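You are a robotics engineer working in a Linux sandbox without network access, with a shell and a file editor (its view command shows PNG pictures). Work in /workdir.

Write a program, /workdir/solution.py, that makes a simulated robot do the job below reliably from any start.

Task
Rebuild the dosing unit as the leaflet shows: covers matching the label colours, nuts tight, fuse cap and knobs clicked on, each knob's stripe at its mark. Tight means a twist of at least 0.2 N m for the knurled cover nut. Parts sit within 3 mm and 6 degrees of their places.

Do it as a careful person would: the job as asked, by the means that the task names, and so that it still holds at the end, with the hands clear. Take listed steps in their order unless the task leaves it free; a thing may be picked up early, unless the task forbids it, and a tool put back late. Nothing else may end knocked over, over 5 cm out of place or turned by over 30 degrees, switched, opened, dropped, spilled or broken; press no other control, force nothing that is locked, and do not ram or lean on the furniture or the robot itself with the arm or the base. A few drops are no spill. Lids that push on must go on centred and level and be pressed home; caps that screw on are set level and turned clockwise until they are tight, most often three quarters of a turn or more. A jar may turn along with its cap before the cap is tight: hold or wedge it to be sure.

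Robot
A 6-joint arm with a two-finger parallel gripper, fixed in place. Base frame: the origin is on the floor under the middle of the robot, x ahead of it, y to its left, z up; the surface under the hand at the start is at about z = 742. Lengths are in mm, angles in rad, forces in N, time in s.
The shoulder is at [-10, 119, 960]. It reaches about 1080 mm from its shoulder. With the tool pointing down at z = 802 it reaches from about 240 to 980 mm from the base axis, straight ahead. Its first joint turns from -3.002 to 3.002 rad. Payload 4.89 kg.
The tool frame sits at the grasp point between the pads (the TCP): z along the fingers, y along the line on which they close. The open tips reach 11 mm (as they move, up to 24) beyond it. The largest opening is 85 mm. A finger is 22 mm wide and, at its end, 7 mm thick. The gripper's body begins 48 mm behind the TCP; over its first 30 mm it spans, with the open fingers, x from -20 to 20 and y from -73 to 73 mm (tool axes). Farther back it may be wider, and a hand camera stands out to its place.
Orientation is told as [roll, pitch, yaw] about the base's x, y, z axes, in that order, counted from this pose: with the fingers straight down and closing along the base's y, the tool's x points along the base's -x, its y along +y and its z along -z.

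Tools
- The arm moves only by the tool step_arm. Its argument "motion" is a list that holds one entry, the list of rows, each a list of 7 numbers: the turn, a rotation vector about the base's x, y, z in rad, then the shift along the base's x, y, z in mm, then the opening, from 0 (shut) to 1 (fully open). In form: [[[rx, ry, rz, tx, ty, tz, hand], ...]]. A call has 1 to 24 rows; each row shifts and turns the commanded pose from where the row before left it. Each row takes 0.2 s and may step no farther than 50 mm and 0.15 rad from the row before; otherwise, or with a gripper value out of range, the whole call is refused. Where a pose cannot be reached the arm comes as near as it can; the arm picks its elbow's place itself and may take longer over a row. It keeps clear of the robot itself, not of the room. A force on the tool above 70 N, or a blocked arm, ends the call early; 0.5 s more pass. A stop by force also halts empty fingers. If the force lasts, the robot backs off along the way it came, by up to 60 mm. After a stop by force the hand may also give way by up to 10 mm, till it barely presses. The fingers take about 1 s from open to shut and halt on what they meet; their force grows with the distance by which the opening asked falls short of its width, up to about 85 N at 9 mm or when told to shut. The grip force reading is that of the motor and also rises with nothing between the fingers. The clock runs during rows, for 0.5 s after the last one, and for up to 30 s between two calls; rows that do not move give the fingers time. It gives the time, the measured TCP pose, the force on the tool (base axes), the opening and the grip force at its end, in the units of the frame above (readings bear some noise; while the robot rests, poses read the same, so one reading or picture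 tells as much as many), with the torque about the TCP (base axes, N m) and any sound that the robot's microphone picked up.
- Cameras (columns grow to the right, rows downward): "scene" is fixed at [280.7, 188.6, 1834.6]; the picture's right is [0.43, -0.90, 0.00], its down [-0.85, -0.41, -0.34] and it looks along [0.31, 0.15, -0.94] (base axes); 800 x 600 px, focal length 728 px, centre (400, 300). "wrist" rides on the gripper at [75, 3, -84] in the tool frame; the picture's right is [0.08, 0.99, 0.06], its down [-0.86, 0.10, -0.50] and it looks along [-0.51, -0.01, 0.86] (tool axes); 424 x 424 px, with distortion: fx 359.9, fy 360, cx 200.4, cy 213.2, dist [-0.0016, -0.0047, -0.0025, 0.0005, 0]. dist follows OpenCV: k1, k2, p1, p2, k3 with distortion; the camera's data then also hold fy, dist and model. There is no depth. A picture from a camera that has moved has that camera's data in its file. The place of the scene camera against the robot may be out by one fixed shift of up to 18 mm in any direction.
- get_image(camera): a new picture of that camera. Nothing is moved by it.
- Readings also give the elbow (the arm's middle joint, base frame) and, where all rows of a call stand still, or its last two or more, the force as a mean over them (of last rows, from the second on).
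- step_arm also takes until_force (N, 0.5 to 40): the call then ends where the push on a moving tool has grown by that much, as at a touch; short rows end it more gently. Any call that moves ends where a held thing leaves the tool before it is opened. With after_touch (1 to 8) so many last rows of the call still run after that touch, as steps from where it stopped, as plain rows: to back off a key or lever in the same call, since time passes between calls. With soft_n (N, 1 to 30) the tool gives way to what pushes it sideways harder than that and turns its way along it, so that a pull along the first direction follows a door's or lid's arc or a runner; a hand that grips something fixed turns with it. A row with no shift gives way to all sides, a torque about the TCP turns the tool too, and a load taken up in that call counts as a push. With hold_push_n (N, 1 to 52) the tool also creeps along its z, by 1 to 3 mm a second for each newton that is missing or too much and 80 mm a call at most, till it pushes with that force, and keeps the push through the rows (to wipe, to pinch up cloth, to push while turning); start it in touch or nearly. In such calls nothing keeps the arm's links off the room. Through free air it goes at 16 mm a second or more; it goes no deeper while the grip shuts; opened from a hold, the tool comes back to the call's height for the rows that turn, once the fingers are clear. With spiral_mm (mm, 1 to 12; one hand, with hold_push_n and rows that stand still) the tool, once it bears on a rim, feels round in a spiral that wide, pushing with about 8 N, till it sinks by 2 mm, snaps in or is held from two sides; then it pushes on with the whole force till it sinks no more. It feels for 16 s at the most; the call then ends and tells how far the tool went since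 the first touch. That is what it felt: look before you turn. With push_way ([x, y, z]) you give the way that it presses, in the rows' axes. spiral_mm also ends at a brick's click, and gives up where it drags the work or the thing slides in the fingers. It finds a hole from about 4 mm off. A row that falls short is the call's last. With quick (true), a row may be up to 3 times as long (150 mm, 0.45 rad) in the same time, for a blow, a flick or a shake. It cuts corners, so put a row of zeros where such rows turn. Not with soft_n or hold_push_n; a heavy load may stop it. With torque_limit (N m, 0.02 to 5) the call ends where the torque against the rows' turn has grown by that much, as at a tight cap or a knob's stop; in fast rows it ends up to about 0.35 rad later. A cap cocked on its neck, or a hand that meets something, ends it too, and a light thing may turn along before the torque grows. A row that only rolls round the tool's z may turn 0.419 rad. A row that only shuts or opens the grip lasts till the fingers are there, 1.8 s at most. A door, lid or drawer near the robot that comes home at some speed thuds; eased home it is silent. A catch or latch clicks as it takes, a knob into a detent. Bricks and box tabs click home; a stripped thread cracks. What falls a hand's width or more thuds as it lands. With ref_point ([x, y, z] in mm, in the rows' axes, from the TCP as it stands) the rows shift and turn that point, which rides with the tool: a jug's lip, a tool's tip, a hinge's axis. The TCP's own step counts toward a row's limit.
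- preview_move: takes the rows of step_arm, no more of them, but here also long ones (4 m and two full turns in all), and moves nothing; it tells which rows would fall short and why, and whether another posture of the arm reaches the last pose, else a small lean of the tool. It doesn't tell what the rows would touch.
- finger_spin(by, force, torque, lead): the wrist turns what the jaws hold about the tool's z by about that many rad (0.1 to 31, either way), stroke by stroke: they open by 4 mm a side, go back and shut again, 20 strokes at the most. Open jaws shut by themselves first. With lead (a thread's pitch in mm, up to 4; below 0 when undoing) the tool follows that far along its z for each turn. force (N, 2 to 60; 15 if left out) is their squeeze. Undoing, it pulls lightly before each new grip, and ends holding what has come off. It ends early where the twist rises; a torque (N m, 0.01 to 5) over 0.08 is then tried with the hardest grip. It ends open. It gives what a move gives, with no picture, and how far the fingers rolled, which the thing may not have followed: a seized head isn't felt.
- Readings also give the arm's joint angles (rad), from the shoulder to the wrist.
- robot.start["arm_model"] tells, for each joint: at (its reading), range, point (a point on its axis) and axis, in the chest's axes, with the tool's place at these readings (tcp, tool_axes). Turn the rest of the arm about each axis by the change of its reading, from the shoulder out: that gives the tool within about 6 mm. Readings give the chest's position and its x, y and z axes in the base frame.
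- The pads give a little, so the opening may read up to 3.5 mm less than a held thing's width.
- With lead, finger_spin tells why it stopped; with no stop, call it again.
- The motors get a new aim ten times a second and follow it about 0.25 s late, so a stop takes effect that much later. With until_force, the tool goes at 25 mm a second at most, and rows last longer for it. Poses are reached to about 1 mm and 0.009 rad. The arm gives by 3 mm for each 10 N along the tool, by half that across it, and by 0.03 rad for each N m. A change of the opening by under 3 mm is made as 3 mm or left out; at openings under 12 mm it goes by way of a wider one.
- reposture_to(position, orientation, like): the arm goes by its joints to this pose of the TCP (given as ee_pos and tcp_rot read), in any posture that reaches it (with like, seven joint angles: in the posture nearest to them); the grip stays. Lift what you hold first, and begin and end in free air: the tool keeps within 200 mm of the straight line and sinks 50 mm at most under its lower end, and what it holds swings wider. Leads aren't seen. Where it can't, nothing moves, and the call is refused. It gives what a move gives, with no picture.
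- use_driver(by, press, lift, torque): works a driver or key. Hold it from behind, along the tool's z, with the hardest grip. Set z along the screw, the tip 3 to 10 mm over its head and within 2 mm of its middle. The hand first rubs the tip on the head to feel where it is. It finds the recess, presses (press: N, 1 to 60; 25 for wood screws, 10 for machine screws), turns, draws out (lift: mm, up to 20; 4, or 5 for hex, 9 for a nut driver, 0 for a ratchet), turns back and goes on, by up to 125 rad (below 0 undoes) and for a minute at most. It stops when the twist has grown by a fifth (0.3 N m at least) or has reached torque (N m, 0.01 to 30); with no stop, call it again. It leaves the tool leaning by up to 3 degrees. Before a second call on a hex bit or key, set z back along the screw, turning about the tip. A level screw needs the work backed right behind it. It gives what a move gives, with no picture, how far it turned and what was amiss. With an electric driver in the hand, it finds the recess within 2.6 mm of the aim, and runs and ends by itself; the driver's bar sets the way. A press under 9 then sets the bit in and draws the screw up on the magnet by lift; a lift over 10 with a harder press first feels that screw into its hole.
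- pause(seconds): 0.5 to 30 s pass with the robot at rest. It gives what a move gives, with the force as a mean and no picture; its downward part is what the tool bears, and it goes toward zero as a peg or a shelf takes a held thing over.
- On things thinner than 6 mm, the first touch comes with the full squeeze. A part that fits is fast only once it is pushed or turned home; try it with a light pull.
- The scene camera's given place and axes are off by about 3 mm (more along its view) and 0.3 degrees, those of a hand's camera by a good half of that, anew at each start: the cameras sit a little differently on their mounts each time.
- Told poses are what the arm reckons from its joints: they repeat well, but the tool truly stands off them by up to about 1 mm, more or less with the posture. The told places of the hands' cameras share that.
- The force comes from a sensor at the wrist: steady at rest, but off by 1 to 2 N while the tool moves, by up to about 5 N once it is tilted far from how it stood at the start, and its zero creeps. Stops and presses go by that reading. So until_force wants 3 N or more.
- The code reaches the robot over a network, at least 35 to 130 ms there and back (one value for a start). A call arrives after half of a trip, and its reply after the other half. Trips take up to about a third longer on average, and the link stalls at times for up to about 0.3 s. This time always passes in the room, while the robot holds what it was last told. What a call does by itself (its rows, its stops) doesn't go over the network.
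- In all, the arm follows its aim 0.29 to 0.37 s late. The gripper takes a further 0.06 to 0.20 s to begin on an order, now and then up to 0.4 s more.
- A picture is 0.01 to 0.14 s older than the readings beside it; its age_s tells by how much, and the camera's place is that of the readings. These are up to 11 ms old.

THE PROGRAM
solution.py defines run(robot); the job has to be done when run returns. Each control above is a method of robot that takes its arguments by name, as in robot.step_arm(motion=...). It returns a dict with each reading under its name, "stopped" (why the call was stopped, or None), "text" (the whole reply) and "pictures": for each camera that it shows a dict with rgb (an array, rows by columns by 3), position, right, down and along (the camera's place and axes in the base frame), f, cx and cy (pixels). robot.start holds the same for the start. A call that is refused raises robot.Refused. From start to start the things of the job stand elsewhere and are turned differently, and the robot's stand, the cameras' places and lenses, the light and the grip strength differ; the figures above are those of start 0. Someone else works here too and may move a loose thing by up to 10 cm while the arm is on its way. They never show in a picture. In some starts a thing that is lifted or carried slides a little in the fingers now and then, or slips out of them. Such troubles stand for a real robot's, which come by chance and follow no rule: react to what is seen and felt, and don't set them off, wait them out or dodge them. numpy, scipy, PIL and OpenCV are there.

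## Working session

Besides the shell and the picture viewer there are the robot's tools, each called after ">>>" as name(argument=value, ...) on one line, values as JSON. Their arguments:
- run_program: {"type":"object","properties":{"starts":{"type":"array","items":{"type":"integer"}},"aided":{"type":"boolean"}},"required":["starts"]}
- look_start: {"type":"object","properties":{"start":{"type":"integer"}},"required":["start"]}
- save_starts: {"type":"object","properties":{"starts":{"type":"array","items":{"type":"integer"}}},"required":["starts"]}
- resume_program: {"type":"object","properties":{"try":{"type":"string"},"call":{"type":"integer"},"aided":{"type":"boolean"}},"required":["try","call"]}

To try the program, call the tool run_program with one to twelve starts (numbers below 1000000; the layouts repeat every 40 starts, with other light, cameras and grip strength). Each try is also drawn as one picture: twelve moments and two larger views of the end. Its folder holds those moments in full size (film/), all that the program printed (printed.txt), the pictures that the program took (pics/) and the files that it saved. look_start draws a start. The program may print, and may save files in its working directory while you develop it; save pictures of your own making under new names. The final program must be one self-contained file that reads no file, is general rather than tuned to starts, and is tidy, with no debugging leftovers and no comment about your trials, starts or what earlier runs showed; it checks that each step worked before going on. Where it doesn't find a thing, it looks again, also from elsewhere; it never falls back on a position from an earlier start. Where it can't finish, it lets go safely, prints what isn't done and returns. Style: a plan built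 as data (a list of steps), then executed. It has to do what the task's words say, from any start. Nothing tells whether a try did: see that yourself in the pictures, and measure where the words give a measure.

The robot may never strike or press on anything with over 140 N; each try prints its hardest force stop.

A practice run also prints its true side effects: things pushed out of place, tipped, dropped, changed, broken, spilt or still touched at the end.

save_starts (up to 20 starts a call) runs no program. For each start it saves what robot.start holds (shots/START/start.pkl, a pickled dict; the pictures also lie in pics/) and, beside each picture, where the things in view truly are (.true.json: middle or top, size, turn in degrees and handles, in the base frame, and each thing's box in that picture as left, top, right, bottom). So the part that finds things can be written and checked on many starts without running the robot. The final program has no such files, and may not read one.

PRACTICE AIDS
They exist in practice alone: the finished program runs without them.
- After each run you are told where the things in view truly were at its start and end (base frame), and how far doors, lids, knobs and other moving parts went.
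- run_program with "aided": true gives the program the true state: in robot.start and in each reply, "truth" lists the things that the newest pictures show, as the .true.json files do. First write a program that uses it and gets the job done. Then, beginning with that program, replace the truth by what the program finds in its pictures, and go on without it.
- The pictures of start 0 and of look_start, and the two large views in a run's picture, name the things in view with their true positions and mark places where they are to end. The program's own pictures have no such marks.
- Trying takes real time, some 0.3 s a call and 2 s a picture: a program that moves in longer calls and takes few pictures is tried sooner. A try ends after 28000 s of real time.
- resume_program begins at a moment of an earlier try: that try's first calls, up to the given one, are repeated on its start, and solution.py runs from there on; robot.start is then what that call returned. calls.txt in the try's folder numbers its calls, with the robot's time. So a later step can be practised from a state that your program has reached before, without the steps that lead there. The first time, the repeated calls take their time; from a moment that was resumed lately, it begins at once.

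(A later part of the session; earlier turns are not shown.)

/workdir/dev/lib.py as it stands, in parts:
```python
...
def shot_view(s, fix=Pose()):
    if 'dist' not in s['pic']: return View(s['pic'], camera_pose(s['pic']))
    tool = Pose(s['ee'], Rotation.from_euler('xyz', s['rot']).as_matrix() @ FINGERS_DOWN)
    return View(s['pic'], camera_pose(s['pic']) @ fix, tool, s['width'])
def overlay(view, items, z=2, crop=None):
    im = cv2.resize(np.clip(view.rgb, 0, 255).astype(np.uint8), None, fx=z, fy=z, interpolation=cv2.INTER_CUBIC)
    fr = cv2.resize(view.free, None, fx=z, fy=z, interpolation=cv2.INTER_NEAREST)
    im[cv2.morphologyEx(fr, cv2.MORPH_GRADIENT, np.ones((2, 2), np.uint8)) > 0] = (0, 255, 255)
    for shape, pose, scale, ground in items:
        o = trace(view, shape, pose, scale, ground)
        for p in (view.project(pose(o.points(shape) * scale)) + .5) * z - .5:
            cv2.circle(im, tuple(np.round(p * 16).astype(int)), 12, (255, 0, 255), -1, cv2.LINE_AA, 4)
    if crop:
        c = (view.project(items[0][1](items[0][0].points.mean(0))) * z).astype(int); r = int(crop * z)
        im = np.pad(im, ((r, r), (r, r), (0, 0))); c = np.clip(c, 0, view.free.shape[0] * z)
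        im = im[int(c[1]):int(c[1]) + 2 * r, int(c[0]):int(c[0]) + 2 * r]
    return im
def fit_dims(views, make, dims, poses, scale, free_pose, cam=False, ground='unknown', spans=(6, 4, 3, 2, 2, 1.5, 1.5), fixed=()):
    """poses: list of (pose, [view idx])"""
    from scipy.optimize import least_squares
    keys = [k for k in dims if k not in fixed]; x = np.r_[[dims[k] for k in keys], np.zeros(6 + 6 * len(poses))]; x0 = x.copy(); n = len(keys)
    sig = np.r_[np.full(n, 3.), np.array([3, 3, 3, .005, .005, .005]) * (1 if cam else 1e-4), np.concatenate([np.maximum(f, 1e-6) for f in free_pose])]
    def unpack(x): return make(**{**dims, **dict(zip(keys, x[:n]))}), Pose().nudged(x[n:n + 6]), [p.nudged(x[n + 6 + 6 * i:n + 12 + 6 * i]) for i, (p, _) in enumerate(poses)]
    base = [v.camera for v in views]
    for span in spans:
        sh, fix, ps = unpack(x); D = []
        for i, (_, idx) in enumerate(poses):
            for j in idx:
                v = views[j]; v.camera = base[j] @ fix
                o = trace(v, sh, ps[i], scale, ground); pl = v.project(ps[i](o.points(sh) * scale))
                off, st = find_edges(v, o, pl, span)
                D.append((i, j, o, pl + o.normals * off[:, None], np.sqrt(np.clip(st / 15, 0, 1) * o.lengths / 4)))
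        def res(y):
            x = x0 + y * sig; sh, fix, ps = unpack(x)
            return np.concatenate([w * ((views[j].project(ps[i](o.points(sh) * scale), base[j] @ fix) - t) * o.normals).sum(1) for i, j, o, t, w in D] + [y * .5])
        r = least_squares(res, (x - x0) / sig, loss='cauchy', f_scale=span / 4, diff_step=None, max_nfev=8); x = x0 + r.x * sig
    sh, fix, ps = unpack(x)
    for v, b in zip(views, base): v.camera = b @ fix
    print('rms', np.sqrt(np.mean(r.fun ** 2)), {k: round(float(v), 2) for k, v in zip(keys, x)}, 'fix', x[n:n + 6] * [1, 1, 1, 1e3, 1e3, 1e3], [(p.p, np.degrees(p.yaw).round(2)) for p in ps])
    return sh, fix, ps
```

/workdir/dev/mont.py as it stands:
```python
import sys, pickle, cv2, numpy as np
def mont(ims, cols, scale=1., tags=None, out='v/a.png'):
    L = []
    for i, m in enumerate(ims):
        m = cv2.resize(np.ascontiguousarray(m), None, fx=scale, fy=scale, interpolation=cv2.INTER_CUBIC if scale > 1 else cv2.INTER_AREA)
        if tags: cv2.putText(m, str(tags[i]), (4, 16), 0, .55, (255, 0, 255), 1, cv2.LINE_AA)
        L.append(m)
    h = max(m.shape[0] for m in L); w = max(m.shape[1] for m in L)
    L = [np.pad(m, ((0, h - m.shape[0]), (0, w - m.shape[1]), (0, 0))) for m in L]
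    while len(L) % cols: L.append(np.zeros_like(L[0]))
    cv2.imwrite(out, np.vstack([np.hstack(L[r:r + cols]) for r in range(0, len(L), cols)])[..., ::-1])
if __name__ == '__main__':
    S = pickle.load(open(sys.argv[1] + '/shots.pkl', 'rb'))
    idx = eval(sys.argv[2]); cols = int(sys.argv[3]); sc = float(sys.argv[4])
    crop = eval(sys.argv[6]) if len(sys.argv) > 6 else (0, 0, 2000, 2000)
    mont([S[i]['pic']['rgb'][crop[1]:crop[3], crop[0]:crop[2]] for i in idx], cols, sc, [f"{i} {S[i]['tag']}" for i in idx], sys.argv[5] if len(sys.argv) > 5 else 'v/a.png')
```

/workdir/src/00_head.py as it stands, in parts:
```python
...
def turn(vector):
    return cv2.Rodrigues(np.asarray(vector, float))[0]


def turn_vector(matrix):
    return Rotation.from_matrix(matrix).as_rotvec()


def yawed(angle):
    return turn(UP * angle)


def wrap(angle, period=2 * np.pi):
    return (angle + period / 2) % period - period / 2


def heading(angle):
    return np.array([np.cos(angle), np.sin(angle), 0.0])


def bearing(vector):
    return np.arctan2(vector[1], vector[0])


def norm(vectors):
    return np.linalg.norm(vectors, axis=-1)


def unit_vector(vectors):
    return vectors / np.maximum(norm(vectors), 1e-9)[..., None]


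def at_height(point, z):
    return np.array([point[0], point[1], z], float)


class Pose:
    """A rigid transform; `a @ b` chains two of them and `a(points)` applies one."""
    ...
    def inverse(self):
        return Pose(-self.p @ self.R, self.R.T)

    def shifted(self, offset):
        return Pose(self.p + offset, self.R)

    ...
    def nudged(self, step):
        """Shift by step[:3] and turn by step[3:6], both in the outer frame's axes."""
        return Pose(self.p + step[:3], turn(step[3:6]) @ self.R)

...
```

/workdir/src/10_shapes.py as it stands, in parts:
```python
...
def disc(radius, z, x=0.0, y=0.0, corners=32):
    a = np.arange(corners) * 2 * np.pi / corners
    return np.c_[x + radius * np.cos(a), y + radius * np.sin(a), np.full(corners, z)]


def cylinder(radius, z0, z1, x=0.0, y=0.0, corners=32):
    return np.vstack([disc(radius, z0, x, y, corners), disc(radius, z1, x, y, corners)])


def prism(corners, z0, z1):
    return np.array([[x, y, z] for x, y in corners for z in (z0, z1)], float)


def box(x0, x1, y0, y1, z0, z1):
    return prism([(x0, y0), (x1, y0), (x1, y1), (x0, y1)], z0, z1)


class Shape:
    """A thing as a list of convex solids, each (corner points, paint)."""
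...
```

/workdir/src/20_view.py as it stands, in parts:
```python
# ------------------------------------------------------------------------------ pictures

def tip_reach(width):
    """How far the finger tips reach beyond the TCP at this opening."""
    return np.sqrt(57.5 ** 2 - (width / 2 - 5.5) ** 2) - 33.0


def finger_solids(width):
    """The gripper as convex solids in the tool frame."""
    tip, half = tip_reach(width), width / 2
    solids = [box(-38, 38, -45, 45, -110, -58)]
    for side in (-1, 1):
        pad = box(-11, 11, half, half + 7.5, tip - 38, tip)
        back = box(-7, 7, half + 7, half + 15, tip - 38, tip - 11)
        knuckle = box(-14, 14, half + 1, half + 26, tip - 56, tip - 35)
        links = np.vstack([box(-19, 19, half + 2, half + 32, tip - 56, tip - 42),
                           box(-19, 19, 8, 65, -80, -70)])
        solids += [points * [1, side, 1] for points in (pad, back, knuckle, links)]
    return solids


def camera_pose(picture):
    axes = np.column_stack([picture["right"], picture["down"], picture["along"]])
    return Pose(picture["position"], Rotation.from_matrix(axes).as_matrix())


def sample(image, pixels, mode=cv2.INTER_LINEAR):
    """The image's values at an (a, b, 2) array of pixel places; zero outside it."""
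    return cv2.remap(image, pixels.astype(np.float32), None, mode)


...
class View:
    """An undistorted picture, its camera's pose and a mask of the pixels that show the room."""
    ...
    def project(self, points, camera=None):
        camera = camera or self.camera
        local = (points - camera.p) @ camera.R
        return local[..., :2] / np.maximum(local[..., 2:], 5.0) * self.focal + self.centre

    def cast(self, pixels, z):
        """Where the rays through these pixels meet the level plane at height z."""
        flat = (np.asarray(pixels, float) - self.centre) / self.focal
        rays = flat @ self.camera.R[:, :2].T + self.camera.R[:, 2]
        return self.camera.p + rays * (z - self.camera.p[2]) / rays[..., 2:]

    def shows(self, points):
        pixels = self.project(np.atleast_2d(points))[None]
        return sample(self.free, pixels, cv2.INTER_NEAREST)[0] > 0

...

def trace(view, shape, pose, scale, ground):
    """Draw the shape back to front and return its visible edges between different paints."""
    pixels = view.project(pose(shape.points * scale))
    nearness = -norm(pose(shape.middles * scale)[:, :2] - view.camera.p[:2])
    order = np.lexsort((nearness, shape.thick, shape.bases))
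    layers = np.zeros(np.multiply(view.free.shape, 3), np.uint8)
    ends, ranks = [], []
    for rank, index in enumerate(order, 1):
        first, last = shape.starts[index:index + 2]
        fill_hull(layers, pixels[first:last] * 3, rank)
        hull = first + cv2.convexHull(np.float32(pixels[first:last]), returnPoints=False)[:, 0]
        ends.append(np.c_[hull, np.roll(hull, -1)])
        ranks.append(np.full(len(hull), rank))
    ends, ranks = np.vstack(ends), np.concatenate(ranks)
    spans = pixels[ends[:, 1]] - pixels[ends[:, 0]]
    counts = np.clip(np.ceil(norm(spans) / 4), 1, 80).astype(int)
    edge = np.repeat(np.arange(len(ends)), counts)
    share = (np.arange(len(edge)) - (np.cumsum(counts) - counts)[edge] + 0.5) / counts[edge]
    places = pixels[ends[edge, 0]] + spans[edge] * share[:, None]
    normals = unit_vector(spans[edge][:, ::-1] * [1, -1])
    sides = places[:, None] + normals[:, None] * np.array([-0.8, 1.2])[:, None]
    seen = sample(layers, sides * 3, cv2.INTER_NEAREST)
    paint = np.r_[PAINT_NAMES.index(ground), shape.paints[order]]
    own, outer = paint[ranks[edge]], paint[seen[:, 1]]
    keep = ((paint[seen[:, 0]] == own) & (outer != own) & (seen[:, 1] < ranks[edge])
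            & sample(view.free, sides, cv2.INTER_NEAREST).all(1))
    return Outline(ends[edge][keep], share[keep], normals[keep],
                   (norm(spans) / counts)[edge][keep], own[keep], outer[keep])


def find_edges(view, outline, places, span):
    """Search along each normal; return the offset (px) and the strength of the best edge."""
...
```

View /workdir/v/a.png

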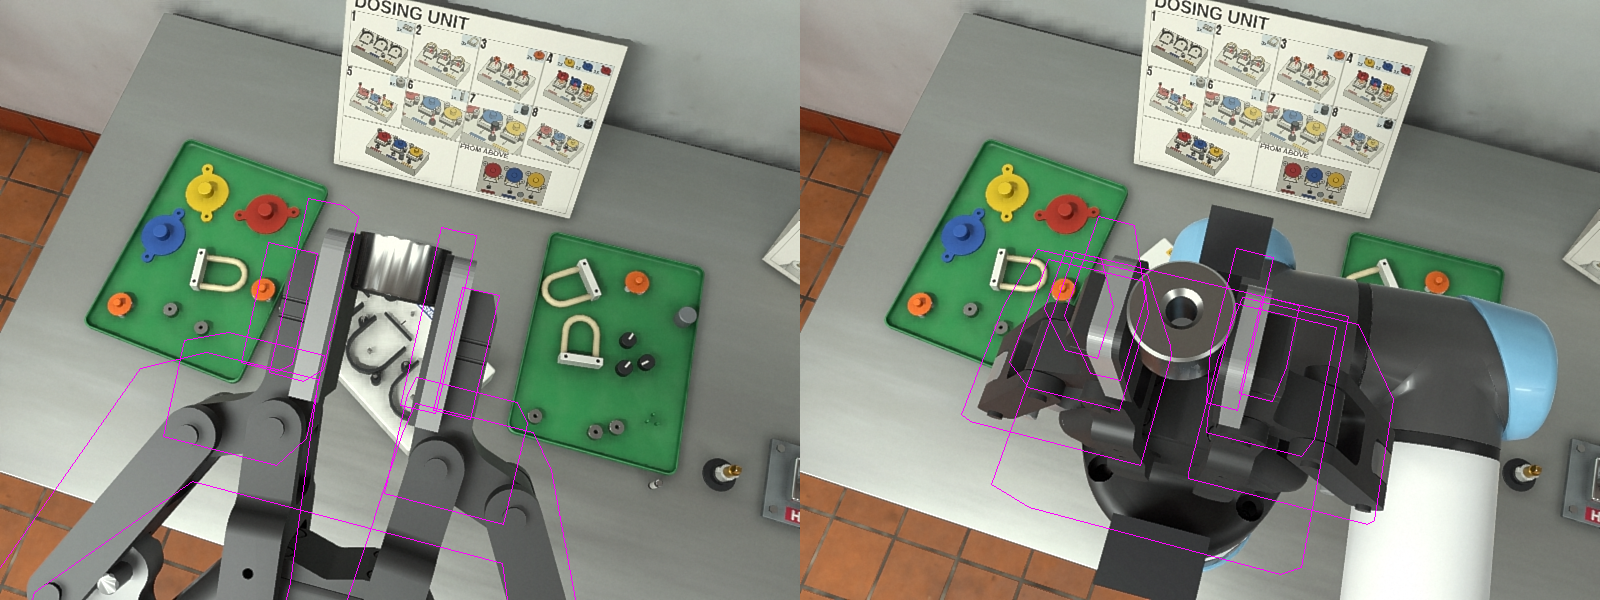

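```bash
cd /workdir && cat >> src/10_shapes.py <<'EOF'


# The unit's frame lies in the middle of its deck, with y from the labels to the pumps.
DECK_HEIGHT = 60.0
BAYS = (-96.0, 0.0, 96.0)
PUMP_Y, KNOB_Y, LABEL_Y = 30.0, -58.0, -80.5
HOLDER_X = 48.0
STUD_RADIUS, STUD_ANGLE = 46.0, np.radians(-30)
TRAY_FLOOR, TRAY_RIM = 4.0, 12.0


def stud_place(bay, side):
    return (np.array([bay, PUMP_Y, 0]) + side * STUD_RADIUS * heading(STUD_ANGLE))[:2]


def u_path(radius, leg_end, pieces):
    """Corners (x, y, outward direction) of a U whose bend lies around the origin."""
    bend = [(radius * np.cos(a), radius * np.sin(a), a) for a in np.linspace(0, np.pi, pieces + 1)]
    return [(radius, leg_end, 0.0), *bend, (-radius, leg_end, np.pi)]


def unit_shape():
    solids = [(cylinder(13.9, 0, 13.6, HOLDER_X, KNOB_Y), "dark"),
              (cylinder(9.9, 13.6, 23, HOLDER_X, KNOB_Y), "dark")]
    for bay in BAYS:
        outer, inner = ([(bay + x, PUMP_Y + y) for x, y, _ in u_path(radius, -42.1, 8)]
                        for radius in (35.9, 31.25))
        solids += [(prism(outer[i:i + 2] + inner[i:i + 2], 0, 15.6), "dark") for i in range(10)]
        solids += [(box(bay - 29.6, bay + 29.6, -29.5, -26, 0, 8.5), "dark"),
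                   (box(bay - 1.1, bay + 1.1, -44, -34, 0, 0), "dark"),
                   (box(bay - 31.95, bay + 31.95, LABEL_Y - 6.45, LABEL_Y + 6.45, 0, 0), "label")]
        for side in (-1, 1):
            solids += [(cylinder(7.9, 0, 15.8, *stud_place(bay, side)), "dark"),
                       (cylinder(3, 21.5, 31, *stud_place(bay, side), 12), "steel")]
    return Shape(solids)


def tray_shape():
    corners = [disc(8, TRAY_RIM, x, y, 16) for x in (-162, 162) for y in (-117, 117)]
    return Shape([(np.vstack(corners), "tray")])


def tube_shape():
    a = np.arange(12) * np.pi / 6
    rings = [[x, y, 5] + 5 * (np.outer(np.cos(a), heading(out)) + np.outer(np.sin(a), UP))
             for x, y, out in u_path(25.1, -43.5, 6)]
    return Shape([(np.vstack(rings[i:i + 2]), "cream") for i in range(8)]
                 + [(box(-32.7, 32.7, -54.9, -43.5, z, 23.3), "white") for z in (0, 11)]
                 + [(disc(3.1, 23.5, x, -49.2, 12), "dark") for x in (-25, 25)])


def hub_shape():
    rollers = [(cylinder(5.4, 1.3, 13, x, y, 16), "white") for x, y, _ in disc(14, 0, corners=4)]
    return Shape(rollers + [(cylinder(19, 13, 15), "orange"), (cylinder(5.8, 15, 26), "orange"),
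                            (disc(4.9, 27), "face")])


def cover_shape(colour):
    solids = [(cylinder(36.6, 0, 4.7, corners=48), colour), (box(-46, 46, -8, 8, 0, 4.7), colour),
              (cylinder(12, 5, 21), colour), (disc(11.8, 20.8), "face")]
    for x in (-STUD_RADIUS, STUD_RADIUS):
        solids += [(cylinder(9.5, 0, 4.7, x), colour), (disc(3.4, 4.7, x, 0, 12), "face")]
    return Shape(solids)


def nut_shape():
    return Shape([(cylinder(11, 0.4, 13), "chrome"), (disc(10.9, 13.2), "steel"),
                  (disc(3.2, 13.3, corners=16), "hole")])


def knob_shape():
    return Shape([(cylinder(11.95, 0.3, 16.4), "dark"),
                  (box(-1.4, 1.4, 0, 11.3, 16.8, 16.8), "white")])


def cap_shape():
    return Shape([(cylinder(13.9, 0.3, 27.8), "grey"), (disc(13.8, 27.9), "steel")])


def fuse_shape():
    return Shape([(cylinder(5.15, 0.5, 9, corners=16), "chrome"),
                  (cylinder(5, 9, 29, corners=16), "white"),
                  (cylinder(5.15, 29, 37.3, corners=16), "chrome"),
                  (disc(5, 37.5, corners=16), "steel")])


@dataclass(frozen=True, eq=False)
class Kind:
    name: str
    shape: Shape
    level: float                # height of the edges by which it is searched for
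    fold: int = 0               # turns about its axis that look alike; 0 for a round thing
    radius: float = 0.0
    height: float = 0.0
    hold: tuple = (0, 0, 0)     # the point midway between the finger tips
    width: float = 0.0          # between the pads


UNIT = Kind("dosing unit", unit_shape(), 8, fold=1)
TRAY = Kind("tray", tray_shape(), TRAY_RIM, fold=2)
TUBE = Kind("tube", tube_shape(), 5, 1, 55, 23.5, (0, -49.2, 11), 11.5)
HUB = Kind("hub", hub_shape(), 14, 4, 19.5, 27, (0, 0, 17), 12)
COVERS = {colour: Kind(f"{colour} cover", cover_shape(colour), 3, 2, 55.5, 22, (0, 0, 7.5), 24)
          for colour in ("red", "blue", "yellow")}
NUT = Kind("nut", nut_shape(), 13.2, 0, 11, 14, (0, 0, 4), 22)
FUSE = Kind("fuse", fuse_shape(), 37.5, 0, 5.2, 38, (0, 0, 26), 10.3)
CAP = Kind("fuse cap", cap_shape(), 27.9, 0, 14, 29, (0, 0, 12), 28)
KNOB = Kind("knob", knob_shape(), 16.4, 1, 12, 17, (0, 0, 4), 24)


@dataclass(eq=False)
class Thing:
    kind: Kind
    pose: Pose
    scale: float = 1.0
    ground: str = "unknown"     # the paint that lies behind it
    score: float = 0.0          # share of its outline that the pictures confirm
    shape: Shape = None

    def __post_init__(self):
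        self.shape = self.shape or self.kind.shape

    def at(self, points):
        return self.pose(np.multiply(points, self.scale))
EOF
python3 - <<'EOF'
s=open('/workdir/src/20_view.py').read()
a=s.index('def finger_solids'); b=s.index('def camera_pose')
s=s[:a]+'''def hand_boxes(width):
    """The gripper as boxes in the tool frame."""
    tip, half = tip_reach(width), width / 2
    finger = [box(-11, 11, half, half + 7.5, tip - 38, tip),
              box(-7.5, 7.5, half + 7, half + 14.5, tip - 38, tip - 8),
              box(-14, 14, half + 1, half + 33, tip - 60, tip - 39),
              box(-19.5, 19.5, half + 1, half + 16, tip - 75, tip - 41),
              box(-14, 14, half + 1, min(half + 46, 74), tip - 78, tip - 58)]
    return finger + [part * [1, -1, 1] for part in finger] + [box(-20, 20, -73, 73, -90, -50),
                                                              box(-40, 40, -45, 45, -240, -70)]


'''+s[b:]
s=s.replace('finger_solids','hand_boxes')
s=s.replace('''def trace(view, shape, pose, scale, ground):
    """Draw the shape back to front and return its visible edges between different paints."""
    pixels = view.project(pose(shape.points * scale))
    nearness = -norm(pose(shape.middles * scale)[:, :2] - view.camera.p[:2])
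''','''def trace(view, thing):
    """Draw the thing back to front and return its visible edges between different paints."""
    shape = thing.shape
    pixels = view.project(thing.at(shape.points))
    eye = thing.pose.inverse()(view.camera.p) / thing.scale
    nearness = -norm(shape.middles[:, :2] - eye[:2])
''').replace("PAINT_NAMES.index(ground)","PAINT_NAMES.index(thing.ground)")
s+='''

def freedom(shift=(0, 0, 0), spin=(0, 0, 0), scale=0.0, mount=0.0):
    """How far a fit may move a thing, resize it and correct the camera's mount."""
    return np.r_[shift, spin, scale, mount * np.array([3, 3, 3, 0.005, 0.005, 0.005])]


ON_FLOOR = freedom((8, 8, 0), (0, 0, 0.2))


def adjusted(thing, step):
    """The thing and the mount correction that a vector like those of freedom() stands for."""
    moved = replace(thing, pose=thing.pose.nudged(step), scale=thing.scale + step[6])
    return moved, Pose().nudged(step[7:])


def fit(views, thing, free=ON_FLOOR, spans=(4, 3, 2, 1.5)):
    """Pull the thing's outline onto the pictures' edges, searching ever less far (px).

    Returns the fitted thing and the correction of the camera's mount.
    """
    axes = np.diag(free)[free > 0]
    x = np.zeros(len(axes))
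    score = 0.0
    for span in spans:
        current, mount = adjusted(thing, x @ axes)
        matches, strengths, lengths = [], [], []
        for view in views:
            outline = trace(view, current)
            if len(outline.share):
                points = outline.points(thing.shape)
                places = view.project(current.at(points), view.camera @ mount)
                offsets, strength = find_edges(view, outline, places, span)
                matches.append((view, points, outline.normals,
                                places + outline.normals * offsets[:, None]))
                strengths.append(strength)
                lengths.append(outline.lengths)
        if not matches:
            return replace(thing, score=0.0), Pose()

        def misses(x):
            moved, mount = adjusted(thing, x @ axes)
            return np.concatenate([
                ((view.project(moved.at(points), view.camera @ mount) - edges) * normals).sum(1)
                for view, points, normals, edges in matches])

        strengths, lengths = np.concatenate(strengths), np.concatenate(lengths)
        miss = misses(x)
        slopes = np.array([(misses(x + step) - miss) / 1e-3 for step in np.eye(len(x)) * 1e-3])
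        for _ in range(4 if len(x) else 0):
            weights = lengths * np.minimum(strengths / 15, 1) / (1 + (miss * 3 / span) ** 2) ** 2
            step = -np.linalg.solve(slopes * weights @ slopes.T + 2 * np.eye(len(x)),
                                    slopes * weights @ miss + 2 * x)
            x, miss = x + step, miss + step @ slopes
        hits = np.clip(strengths / 4 - 0.5, 0, 1) * np.exp(-0.5 * (miss / 0.8) ** 2)
        score = hits @ lengths / lengths.sum()
    fitted, mount = adjusted(thing, x @ axes)
    return replace(fitted, score=score), mount


def edge_field(view, grid):
    """Edge directions on a grid of room points, as doubled angles of length up to 1."""
    pixels = view.project(grid)
    stride = np.median(norm(pixels[1:] - pixels[:-1]))
    rgb = sample(cv2.GaussianBlur(view.rgb, (0, 0), max(0.6 * stride, 0.5)), pixels)
    gy, gx = np.gradient(rgb, axis=(0, 1))
    xx, yy, xy = (gx * gx).sum(2), (gy * gy).sum(2), (gx * gy).sum(2)
    gain = sample(view.free, pixels, cv2.INTER_NEAREST) / (xx + yy + 25)
    return (xx - yy) * gain, 2 * xy * gain


def search(view, thing, reach, cell, yaws=(0.0,), count=1):
    """Slide the thing's outline over a square around it; return the best matches."""
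    middle = thing.at([0, 0, thing.kind.level])
    size = int(norm(thing.shape.points[:, :2]).max() * thing.scale / cell) + 4
    ticks = np.arange(-int(reach / cell) - size, int(reach / cell) + size + 1) * cell
    grid = middle + np.dstack([*np.meshgrid(ticks, ticks), np.zeros((len(ticks),) * 2)])
    fields = edge_field(view, grid)
    depth = 1.5 * cell * norm(view.camera.p - middle) / reach
    best, best_yaw = np.zeros(grid.shape[:2]), np.zeros(grid.shape[:2])
    for yaw in yaws:
        turned = replace(thing, pose=Pose(thing.pose.p, yawed(yaw) @ thing.pose.R))
        outline = trace(view, turned)
        if len(outline.share) < 8:
            continue
        points = turned.at(outline.points(thing.shape))
        places = view.project(points)
        flat = view.cast(places, middle[2])
        along = view.cast(places + outline.normals[:, ::-1] * [1, -1], middle[2]) - flat
        angles = 2 * np.arctan2(along[:, 0], -along[:, 1])
        weights = outline.lengths * np.exp(-((points[:, 2] - middle[2]) / depth) ** 2) + 1e-9
        cells = np.clip(np.round((flat - middle) / cell).astype(int) + size, 0, 2 * size)
        match = 0.0
        for values, wanted in zip(fields, (np.cos(angles), np.sin(angles))):
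            kernel = np.zeros((2 * size + 1,) * 2, np.float32)
            np.add.at(kernel, (cells[:, 1], cells[:, 0]), wanted * weights / weights.sum())
            match = match + cv2.filter2D(values, -1, kernel, borderType=cv2.BORDER_CONSTANT)
        best_yaw[match > best] = yaw
        best = np.maximum(best, match)
    best, best_yaw, grid = (x[size:-size, size:-size] for x in (best, best_yaw, grid))
    peaks = np.argwhere((best == ndimage.maximum_filter(best, size // 2 * 2 + 1)) & (best > 0.1))
    found = [replace(thing, score=best[i, j], pose=Pose(
        at_height(grid[i, j], thing.pose.p[2]), yawed(best_yaw[i, j]) @ thing.pose.R))
        for i, j in peaks]
    return sorted(found, key=lambda match: -match.score)[:count]


def best_of(things):
    return max(things, key=lambda thing: thing.score, default=None)


def all_turns(fold, step):
    return np.arange(0, 2 * np.pi / fold - 1e-6, np.radians(step)) if fold else np.zeros(1)


def greenness(rgb):
    return (rgb[..., 1] - np.maximum(rgb[..., 0], 0.9 * rgb[..., 2])) / (rgb[..., 1] + 10)
'''
open('/workdir/src/20_view.py','w').write(s)
s=open('/workdir/dev/lib.py').read()
s=s.replace('''    for shape, pose, scale, ground in items:
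        o = trace(view, shape, pose, scale, ground)
        for p in (view.project(pose(o.points(shape) * scale)) + .5) * z - .5:''','''    for t in items:
        o = trace(view, t)
        for p in (view.project(t.at(o.points(t.shape))) + .5) * z - .5:''').replace("view.project(items[0][1](items[0][0].points.mean(0)))","view.project(items[0].at(items[0].shape.points.mean(0)))").replace("trace(v, sh, ps[i], scale, ground)","trace(v, Thing(UNIT, ps[i], scale, ground, shape=sh))")
open('/workdir/dev/lib.py','w').write(s)
EOF
cat > dev/t.py <<'EOF'
from lib import *
import time
out=[]
for g in sorted(glob.glob('shots/*/start.pkl'),key=lambda g:int(g.split('/')[1])):
    d=pickle.load(open(g,'rb')); T=json.load(open(g.replace('start.pkl','pics/000_scene.true.json')))['things']
    u=[t for t in T if 'unit' in t['name']][0]
    sv=View(d['pictures']['scene'],camera_pose(d['pictures']['scene']))
    X,Y=np.meshgrid(np.arange(0,1200,10.),np.arange(-1000,1100,10.)); G=np.dstack([X,Y,X*0+742])
    gr=greenness(sample(sv.rgb,sv.project(G)))
    lab,n=ndimage.label(ndimage.binary_opening(gr>.25)); areas=sorted(np.bincount(lab.ravel())[1:])[::-1]
    v=shot_view(dict(pic=d['pictures']['wrist'],ee=d['ee_pos'],rot=d['tcp_rot'],width=85))
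    c=np.array(u['centre']); msg=''
    if v.shows(c).all():
        t0=time.time(); mid=v.cast(v.centre-[0,30],802)
        C=[m for s in (.95,1.02) for m in search(v,Thing(UNIT,Pose(mid),s,'deck'),220,3.5,all_turns(1,5),2)]
        F=[fit([v],m,freedom((8,8,8),(0,0,.1),.04),(8,6,4,3,2,1.5))[0] for m in C]
        b=best_of(F)
        msg=f"{[round(float(m.score),2) for m in C]} {[round(float(m.score),2) for m in F]} {b.pose.p-c} {np.degrees(b.pose.yaw)-u['yaw']:.1f} {b.scale-u['size'][0]/300:.3f} {time.time()-t0:.1f}"
    print(g.split('/')[1],[int(a) for a in areas[:4]],msg,end='\n' if msg else '; ')
EOF
python3 dev/t.py
```

```text
0 [725, 718, 20, 16] [0.58, 0.11, 0.5, 0.11] [0.89, 0.01, 0.89, 0.01] [-5.28 -3.02 17.2 ] 0.6 -0.007 2.3
1 [604, 591, 17, 12] [0.45, 0.25, 0.36, 0.27] [0.94, 0.19, 0.29, 0.21] [-9.53 -1.35 23.5 ] -0.3 -0.028 2.1
2 [648, 610, 21, 17] ; 3 [557, 280, 263, 23] [0.36, 0.35, 0.39, 0.38] [0.41, 0.66, 0.66, 0.92] [-0.24 -2.85 24.66] 0.2 -0.026 2.3
4 [811, 379, 244, 19] ; 5 [800, 600, 23, 20] ; 6 [697, 608, 23, 17] ; 7 [673, 393, 119, 39] [0.46, 0.36, 0.45, 0.29] [0.94, 0.55, 0.94, 0.13] [-6.2  -4.19 20.84] 0.0 -0.028 2.2
8 [757, 668, 19, 18] ; 9 [790, 589, 19, 16] ; 10 [671, 331, 18, 16] [0.66, 0.24, 0.5, 0.22] [0.91, 0.15, 0.91, 0.16] [ 4.79 -6.74  5.7 ] 0.1 0.011 1.9
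11 [664, 611, 17, 17] ; 12 [643, 614, 17, 15] [0.6, 0.26, 0.44, 0.26] [0.89, 0.3, 0.33, 0.29] [-3.41 -3.22 20.1 ] 0.0 -0.014 2.2
13 [712, 429, 122, 24] ; 14 [746, 625, 20, 16] ; 15 [754, 532, 24, 18] ; 16 [677, 419, 234, 22] [0.51, 0.39, 0.63, 0.42] [0.38, 0.31, 0.85, 0.67] [ 3.17  0.63 13.7 ] 0.3 -0.002 2.1
17 [671, 284, 255, 19] ; 18 [586, 323, 302, 20] ; 19 [612, 518, 36, 19] [0.35, 0.27, 0.3, 0.25] [0.96, 0.07, 0.1, 0.96] [-7.41 -2.6  22.42] 0.2 -0.024 2.2
20 [798, 577, 22, 22] ; 21 [741, 602, 19, 19] ; 22 [629, 532, 35, 13] ; 23 [632, 347, 309, 16] ; 24 [617, 444, 93, 15] ; 25 [357, 282, 129, 73] [0.41, 0.38, 0.45, 0.4] [0.94, 0.65, 0.94, 0.65] [ 2.61 -1.52 17.38] 0.3 -0.005 1.8
26 [743, 314, 293, 25] ; 27 [651, 398, 299, 11] [0.35, 0.32, 0.3, 0.24] [0.6, 0.92, 0.18, 0.92] [ 0.56 -1.63 19.3 ] -0.2 -0.019 2.1
28 [667, 365, 294, 14] ; 29 [682, 308, 173, 67] [0.44, 0.34, 0.46, 0.36] [0.56, 0.12, 0.93, 0.15] [ 8.2  -2.35  5.73] 0.1 0.016 1.9
30 [676, 577, 11, 8] [0.66, 0.28, 0.49, 0.27] [0.85, 0.22, 0.85, 0.22] [ 0.75 -2.82 16.85] 0.6 -0.011 2.1
31 [643, 595, 20, 20] ; 32 [736, 297, 177, 37] ; 33 [678, 658, 20, 14] [0.47, 0.32, 0.44, 0.2] [0.32, 0.33, 0.25, 0.07] [-53.81 -93.27  10.98] -179.3 0.019 2.1
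34 [767, 390, 25, 21] [0.48, 0.35, 0.58, 0.31] [0.81, 0.63, 0.81, 0.16] [ 1.72 -2.41 13.14] -0.2 0.005 1.9
35 [638, 387, 258, 28] ; 36 [736, 614, 18, 16] [0.62, 0.41, 0.54, 0.37] [0.91, 0.66, 0.92, 0.18] [4.51 1.72 7.71] -0.7 0.019 2.2
37 [690, 675, 16, 14] ; 38 [637, 490, 44, 20] [0.46, 0.3, 0.39, 0.3] [0.89, 0.09, 0.89, 0.2] [ 8.35 -3.74  7.51] 0.0 0.015 1.8
39 [646, 575, 18, 18] ; 40 [704, 666, 20, 16] [0.47, 0.3, 0.41, 0.4] [0.84, 0.15, 0.84, 0.55] [2.07 3.68 9.55] 0.4 0.021 1.7
41 [669, 609, 20, 17] ; 42 [662, 336, 24, 20] [0.34, 0.28, 0.34, 0.25] [0.2, 0.95, 0.18, 0.2] [ 1.36 -1.64 14.56] 0.2 -0.009 1.7
44 [822, 394, 256, 24] [0.3, 0.3, 0.36, 0.31] [0.13, 0.17, 0.17, 0.29] [11.46 -3.31  6.79] -1.8 -0.025 1.7
55 [685, 527, 20, 16] [0.66, 0.42, 0.56, 0.31] [0.88, 0.63, 0.88, 0.14] [-5.33 -2.61 20.32] 0.2 -0.030 2.0
64 [612, 599, 16, 13] ; 70 [646, 582, 14, 14] ; 72 [726, 307, 250, 20] ; 77 [719, 703, 20, 19] [0.39, 0.18, 0.35, 0.19] [0.57, 0.19, 0.57, 0.2] [-86.58  23.46  12.09] -0.4 0.009 1.6
80 [682, 345, 326, 14] [0.5, 0.24, 0.42, 0.34] [0.87, 0.2, 0.87, 0.64] [-0.58 -1.21 16.38] 0.3 -0.005 1.7
84 [787, 677, 22, 20] ; 95 [520, 463, 24, 18] [0.62, 0.41, 0.55, 0.31] [0.92, 0.66, 0.92, 0.14] [-1.45 -4.94 18.23] 0.0 -0.008 1.6
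104 [627, 529, 17, 17] [0.59, 0.37, 0.43, 0.36] [0.94, 0.66, 0.3, 0.36] [-2.09 -1.83 22.18] 0.1 -0.024 1.7
117 [698, 682, 20, 16] ; 120 [703, 355, 278, 21] [0.62, 0.27, 0.5, 0.22] [0.89, 0.18, 0.89, 0.23] [-2.97 -2.37 16.08] 0.3 -0.007 1.7
135 [734, 532, 24, 20] [0.24, 0.24, 0.23, 0.17] [0.18, 0.19, 0.27, 0.16] [-112.01   26.57   21.34] 0.4 0.001 1.5
157 [724, 690, 16, 16] ; 197 [706, 684, 20, 16] [0.51, 0.23, 0.4, 0.26] [0.94, 0.13, 0.94, 0.14] [ 2.85 -4.55  8.95] -0.5 0.006 2.4
237 [713, 696, 17, 15] ; 277 [699, 692, 17, 16] ; 
```

```bash
cd /workdir && cat > src/30_arm.py <<'EOF'
# ----------------------------------------------------------------------------------- arm

FULLY_OPEN = 85.0


class Setback(Exception):
    """An attempt at a step did not work out."""


def tool_pose(position, yaw, lean=(0, 0, 0)):
    return Pose(position, turn(lean) @ yawed(yaw) @ FINGERS_DOWN)


def yaw_and_lean(tool):
    axis = np.cross(-UP, tool.R[:, 2])
    lean = unit_vector(axis) * np.arctan2(norm(axis), -tool.R[2, 2])
    return bearing(-(turn(-lean) @ tool.R)[:, 0]), lean


class Arm:
    """Absolute moves on top of step_arm, the arm's reach, and the hand camera."""

    def __init__(self, robot):
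        self.robot, self.reading = robot, robot.start
        self.aim, self.opening = self.pose, min(self.width, FULLY_OPEN)
        self.told_mount = self.pose.inverse() @ camera_pose(robot.start["pictures"]["wrist"])
        self.mount = self.told_mount
        model = robot.start["arm_model"]
        joints, axes = np.array(model["point"]), np.array(model["axis"])
        self.origin = joints[0] + robot.start["chest position"]
        self.length = sum(norm(np.cross(joints[i + 1] - joints[i], axes[1])) for i in (2, 3))
        self.side_offset = (joints[5] - joints[0]) @ axes[1]
        self.wrist_link = abs((joints[6] - joints[5]) @ axes[5])
        self.hand_length = (model["tcp"] - joints[5]) @ axes[6]
        self.roll_limit = model["range"][6][1] - 0.06

    @property
    def pose(self):
        axes = Rotation.from_euler("xyz", self.reading["tcp_rot"]).as_matrix()
        return Pose(self.reading["ee_pos"], axes @ FINGERS_DOWN)

    @property
    def width(self):
        return self.reading["width"]

    @property
    def force(self):
        return np.array(self.reading.get("mean force", self.reading["contact_force"]))

    def azimuth(self, point):
        """The first joint's angle that brings the wrist over this point."""
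        offset = (point - self.origin)[:2]
        return bearing(offset) - np.arcsin(min(self.side_offset / norm(offset), 1.0))

    def posture(self, tool):
        """The arm's spare length (mm) and the last joint's angle at this pose."""
        wrist = tool([0, 0, -self.hand_length])
        across = heading(self.azimuth(wrist) + np.pi / 2)
        link = unit_vector(np.cross(tool.R[:, 2], across))
        stretch = norm(wrist - self.origin - self.side_offset * across - self.wrist_link * link)
        return self.length - stretch, np.arctan2(link @ tool.R[:, 1], -link @ tool.R[:, 0])

    def reaches(self, *tools):
        return all(5 < spare < 0.75 * self.length and abs(roll) < self.roll_limit
                   for spare, roll in map(self.posture, tools))

    def within_reach(self, tool):
        """The pose, drawn in towards the robot as far as needed."""
        inward = -heading(bearing(tool.p - self.origin))
        for _ in range(120):
            if self.posture(tool)[0] > 8:
                break
            tool = tool.shifted(4 * inward)
        return tool

    def between(self, start, goal, pace):
        """One pose for each row from start to goal, never rolling past the last joint's stop."""
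        turns = []
        for tool in (start, goal):
            yaw, lean = yaw_and_lean(tool)
            unwound = self.azimuth(tool([0, 0, -self.hand_length])) - self.posture(tool)[1]
            turns.append(np.r_[unwound + wrap(yaw - unwound), lean])
        change = turns[1] - turns[0]
        angle = abs(change[0]) + norm(change[1:])
        count = int(max(norm(goal.p - start.p) / pace, angle / 0.14)) + 1
        return [tool_pose(start.p + (goal.p - start.p) * k, turns[0][0] + change[0] * k,
                          turns[0][1:] + change[1:] * k) for k in np.arange(1, count + 1) / count]

    def move(self, *goals, pace=45.0, opening=None, rest=0, **options):
        """Go through the poses at `pace` mm a row. Returns False if the move was cut short."""
        if opening is not None:
            self.opening = float(np.clip(opening, 0, FULLY_OPEN))
        path = [self.aim]
        for goal in goals:
            path += self.between(path[-1], goal, pace)
        path += [path[-1]] * rest
        for first in range(0, len(path) - 1, 24):
            leg = path[first:first + 25]
            rows = [np.r_[turn_vector(b.R @ a.R.T), b.p - a.p, self.opening / FULLY_OPEN]
                    .round(6).tolist() for a, b in zip(leg, leg[1:])]
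            self.reading = self.robot.step_arm(motion=[rows], **options)
            cut_short = bool(self.reading["stopped"]) or "out of reach" in self.reading["text"]
            self.aim = leg[-1]
            if cut_short or "hold_push_n" in options:
                self.aim = self.pose
            if cut_short:
                return False
        return True

    def travel(self, *goals, **options):
        """A move through free air."""
        if not self.move(*goals, **options):
            raise Setback(f"the arm was stopped: {self.reading['stopped'] or 'out of reach'}")

    def grip(self, opening):
        self.move(opening=opening, rest=1)

    def picture(self):
        picture = self.robot.get_image(camera="wrist")["pictures"]["wrist"]
        return dict(picture, width=self.width)

    def view(self, picture=None):
        picture = picture or self.picture()
        tool = camera_pose(picture) @ self.told_mount.inverse()
        return View(picture, tool @ self.mount, tool, picture["width"])

    def vantage(self, target, distance, yaw=None, pitch=0.0):
        """A tool pose that shows the target a little above the picture's middle."""
        yaw = bearing(target - self.origin) if yaw is None else yaw
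        tool = tool_pose((0, 0, 0), yaw, pitch * heading(yaw + np.pi / 2))
        sighted = (tool @ self.mount)([0, -0.08 * distance, distance])
        return self.within_reach(tool.shifted(target - sighted))
EOF
cat > src/40_cell.py <<'EOF'
# ----------------------------------------------------------------------- what stands where

TABLE_GUESS = 742.0


class Bench:
    def __init__(self, robot, arm):
        self.robot, self.arm = robot, arm
        self.table = TABLE_GUESS
        self.unit = None
        x, y = np.meshgrid(np.arange(-100, 1200, 10.0), np.arange(-1100, 1100, 10.0))
        self.cells = np.dstack([x, y, np.full(x.shape, self.table)])
        self.green = np.zeros(x.shape, bool)
        self.note_green(self.scene_view(robot.start))

    def scene_view(self, reply=None):
        picture = (reply or self.robot.get_image(camera="scene"))["pictures"]["scene"]
        return View(picture, camera_pose(picture))

    def note_green(self, view):
        green = greenness(sample(view.rgb, view.project(self.cells))) > 0.25
        self.green |= ndimage.binary_opening(green, np.ones((3, 3)))

    def look(self, target, distance, yaw=None, pitch=0.0):
        goal = self.arm.vantage(target, distance, yaw, pitch)
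        self.arm.travel(goal, opening=FULLY_OPEN, rest=2)
        return self.arm.picture()

    def spot_unit(self, view):
        middle = view.cast(view.centre - [0, 30], self.table + DECK_HEIGHT)
        matches = [match for scale in (0.95, 1.02) for match in search(
            view, Thing(UNIT, Pose(middle), scale, "deck"), 200, 3.5, all_turns(1, 5), 2)]
        free = freedom((8, 8, 6), (0, 0, 0.1), 0.04)
        return best_of(fit([view], match, free, (8, 6, 4, 3, 2, 1.5))[0] for match in matches)

    def find_unit(self):
        trays = self.cells[self.green]
        target = (trays.min(0) + trays.max(0)) / 2 + UP * DECK_HEIGHT
        picture = self.look(target, 400)
        self.unit = self.spot_unit(self.arm.view(picture))
        print("unit", self.unit.score, self.unit.pose.p, self.unit.scale)
        self.calibrate()

    def calibrate(self):
        """Fit the unit and the hand camera's mount together, from all around the unit."""
        arm, middle = self.arm, self.unit.pose.p
        ahead = arm.azimuth(middle)
        pictures = [self.look(middle, distance, ahead + roll, pitch) for distance, roll, pitch in (
            (250, -2.4, 0.0), (240, -1.2, -0.3), (240, 0.0, 0.0), (230, 1.2, 0.45),
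            (250, 2.4, 0.0))]
        for spans in ((16, 14, 12, 10, 8, 6, 4, 3), (4, 3, 2), (2, 1.5, 1.5)):
            views = [arm.view(picture) for picture in pictures]
            self.unit, correction = fit(views, self.unit,
                                        freedom((8, 8, 8), (0, 0, 0.1), 0.04, 1.0), spans)
            arm.mount = arm.mount @ correction
            print("calib", self.unit.score, self.unit.pose.p, self.unit.scale, correction.p, turn_vector(correction.R))
        self.table = self.unit.pose.p[2] - DECK_HEIGHT * self.unit.scale
        self.cells[..., 2] = self.table

    def sweep(self):
        seen = np.zeros_like(self.green)
        radius = norm((self.cells - self.arm.origin)[..., :2])
        for margin, limit in ((20, 1200), (220, 700)):
            while True:
                wanted = ndimage.distance_transform_edt(~self.green) * 10 <= margin
                wanted &= ~seen & (radius > 200) & (radius < limit)
                gain = ndimage.gaussian_filter(wanted.astype(float), 9)
                if gain.max() < 0.05:
                    break
                best = np.unravel_index(np.argmax(gain), gain.shape)
                target = self.cells[best]
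                target = target + heading(bearing(target - self.arm.origin)) * max(400 - radius[best], 0)
                view = self.arm.view(self.look(target, 330))
                self.note_green(view)
                seen |= ((sample(view.free, view.project(self.cells), cv2.INTER_NEAREST) > 0)
                         & (norm(self.cells - target) < 210)) | (norm(self.cells - self.cells[best]) < 80)
                yield view
EOF
cat > dev/wrap.py <<'EOF'
import pickle as _pk, time as _tm, traceback as _tb
np.set_printoptions(precision=2, suppress=True, linewidth=200)
_KNOWN = {'time_s','ee_pos','tcp_rot','contact_force','moment','width','grasp_force','stopped','text','pictures','joint angles','elbow','chest position','chest axes','truth','arm_model',"joints allow a turn about the tool's z of",'mean force'}
class _Rec:
    def __init__(s, r): s.r = r; s.start = r.start; s.Refused = r.Refused; s.n = 0; s.log = [dict(n=0, call='start', kw={}, reply=s.slim(r.start))]
    def slim(s, r):
        d = {k: v for k, v in r.items() if k != 'pictures'}
        d['pictures'] = {c: {k: v for k, v in p.items() if k != 'rgb'} for c, p in (r.get('pictures') or {}).items()}
        return d
    def __getattr__(s, name):
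        def call(**kw):
            r = getattr(s.r, name)(**kw); s.n += 1
            who = [f.name for f in _tb.extract_stack()[:-1] if f.name not in ('move', 'travel', 'run', '_run', '<module>', 'picture', 'view', '<listcomp>', '<genexpr>')][-2:]
            s.log.append(dict(n=s.n, call=name, kw=kw, who=who, reply=s.slim(r)))
            if 'ee_pos' in r:
                print(f"  #{s.n} {'/'.join(who)} {name if name != 'step_arm' else len(kw['motion'][0])} { {k: v for k, v in kw.items() if k != 'motion'} or ''} t{r['time_s']} {r['ee_pos']} {r['tcp_rot']} F{r['contact_force']} Mz{r['moment'][2]} w{r['width']}/{r['grasp_force']}", {k: str(v).replace("the force on the tool changed by as much as was asked; the commanded pose now lies on the row's line, as far along as the tool got", 'TOUCH') for k, v in r.items() if k not in _KNOWN} or '')
            else: print(f"  #{s.n} {'/'.join(who)} {name}")
            return r
        return call
_run = run
def run(robot):
    rec = _Rec(robot); t0 = _tm.time()
    try: _run(rec)
    finally:
        _pk.dump(dict(log=rec.log, notes=NOTES), open('log.pkl', 'wb')); print('real', round(_tm.time() - t0), 'cpu', round(_tm.process_time()))
        print('\n' * 1 + ' ' * 2600)
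NOTES = []
EOF
cat > dev/e3.py <<'EOF'
def run(robot):
    arm = Arm(robot); b = Bench(robot, arm); b.find_unit()
    NOTES.append(('calib', arm.mount.p, arm.mount.R, b.unit.pose.p, b.unit.pose.R, b.unit.scale))
    for v in b.sweep(): pass
EOF
cat > build.sh <<'EOF'
#!/bin/bash
# build.sh [extra files...]: join src/*.py and the extras into solution.py
cd /workdir; python3 - "$@" <<'PY'
import glob, sys
open('solution.py','w').write('\n\n\n'.join(open(f).read().strip('\n') for f in sorted(glob.glob('src/*.py'))+sys.argv[1:])+'\n')
PY
python3 -m py_compile solution.py
EOF
chmod +x build.sh; ./build.sh dev/e3.py dev/wrap.py
```

```text
(no output)
```

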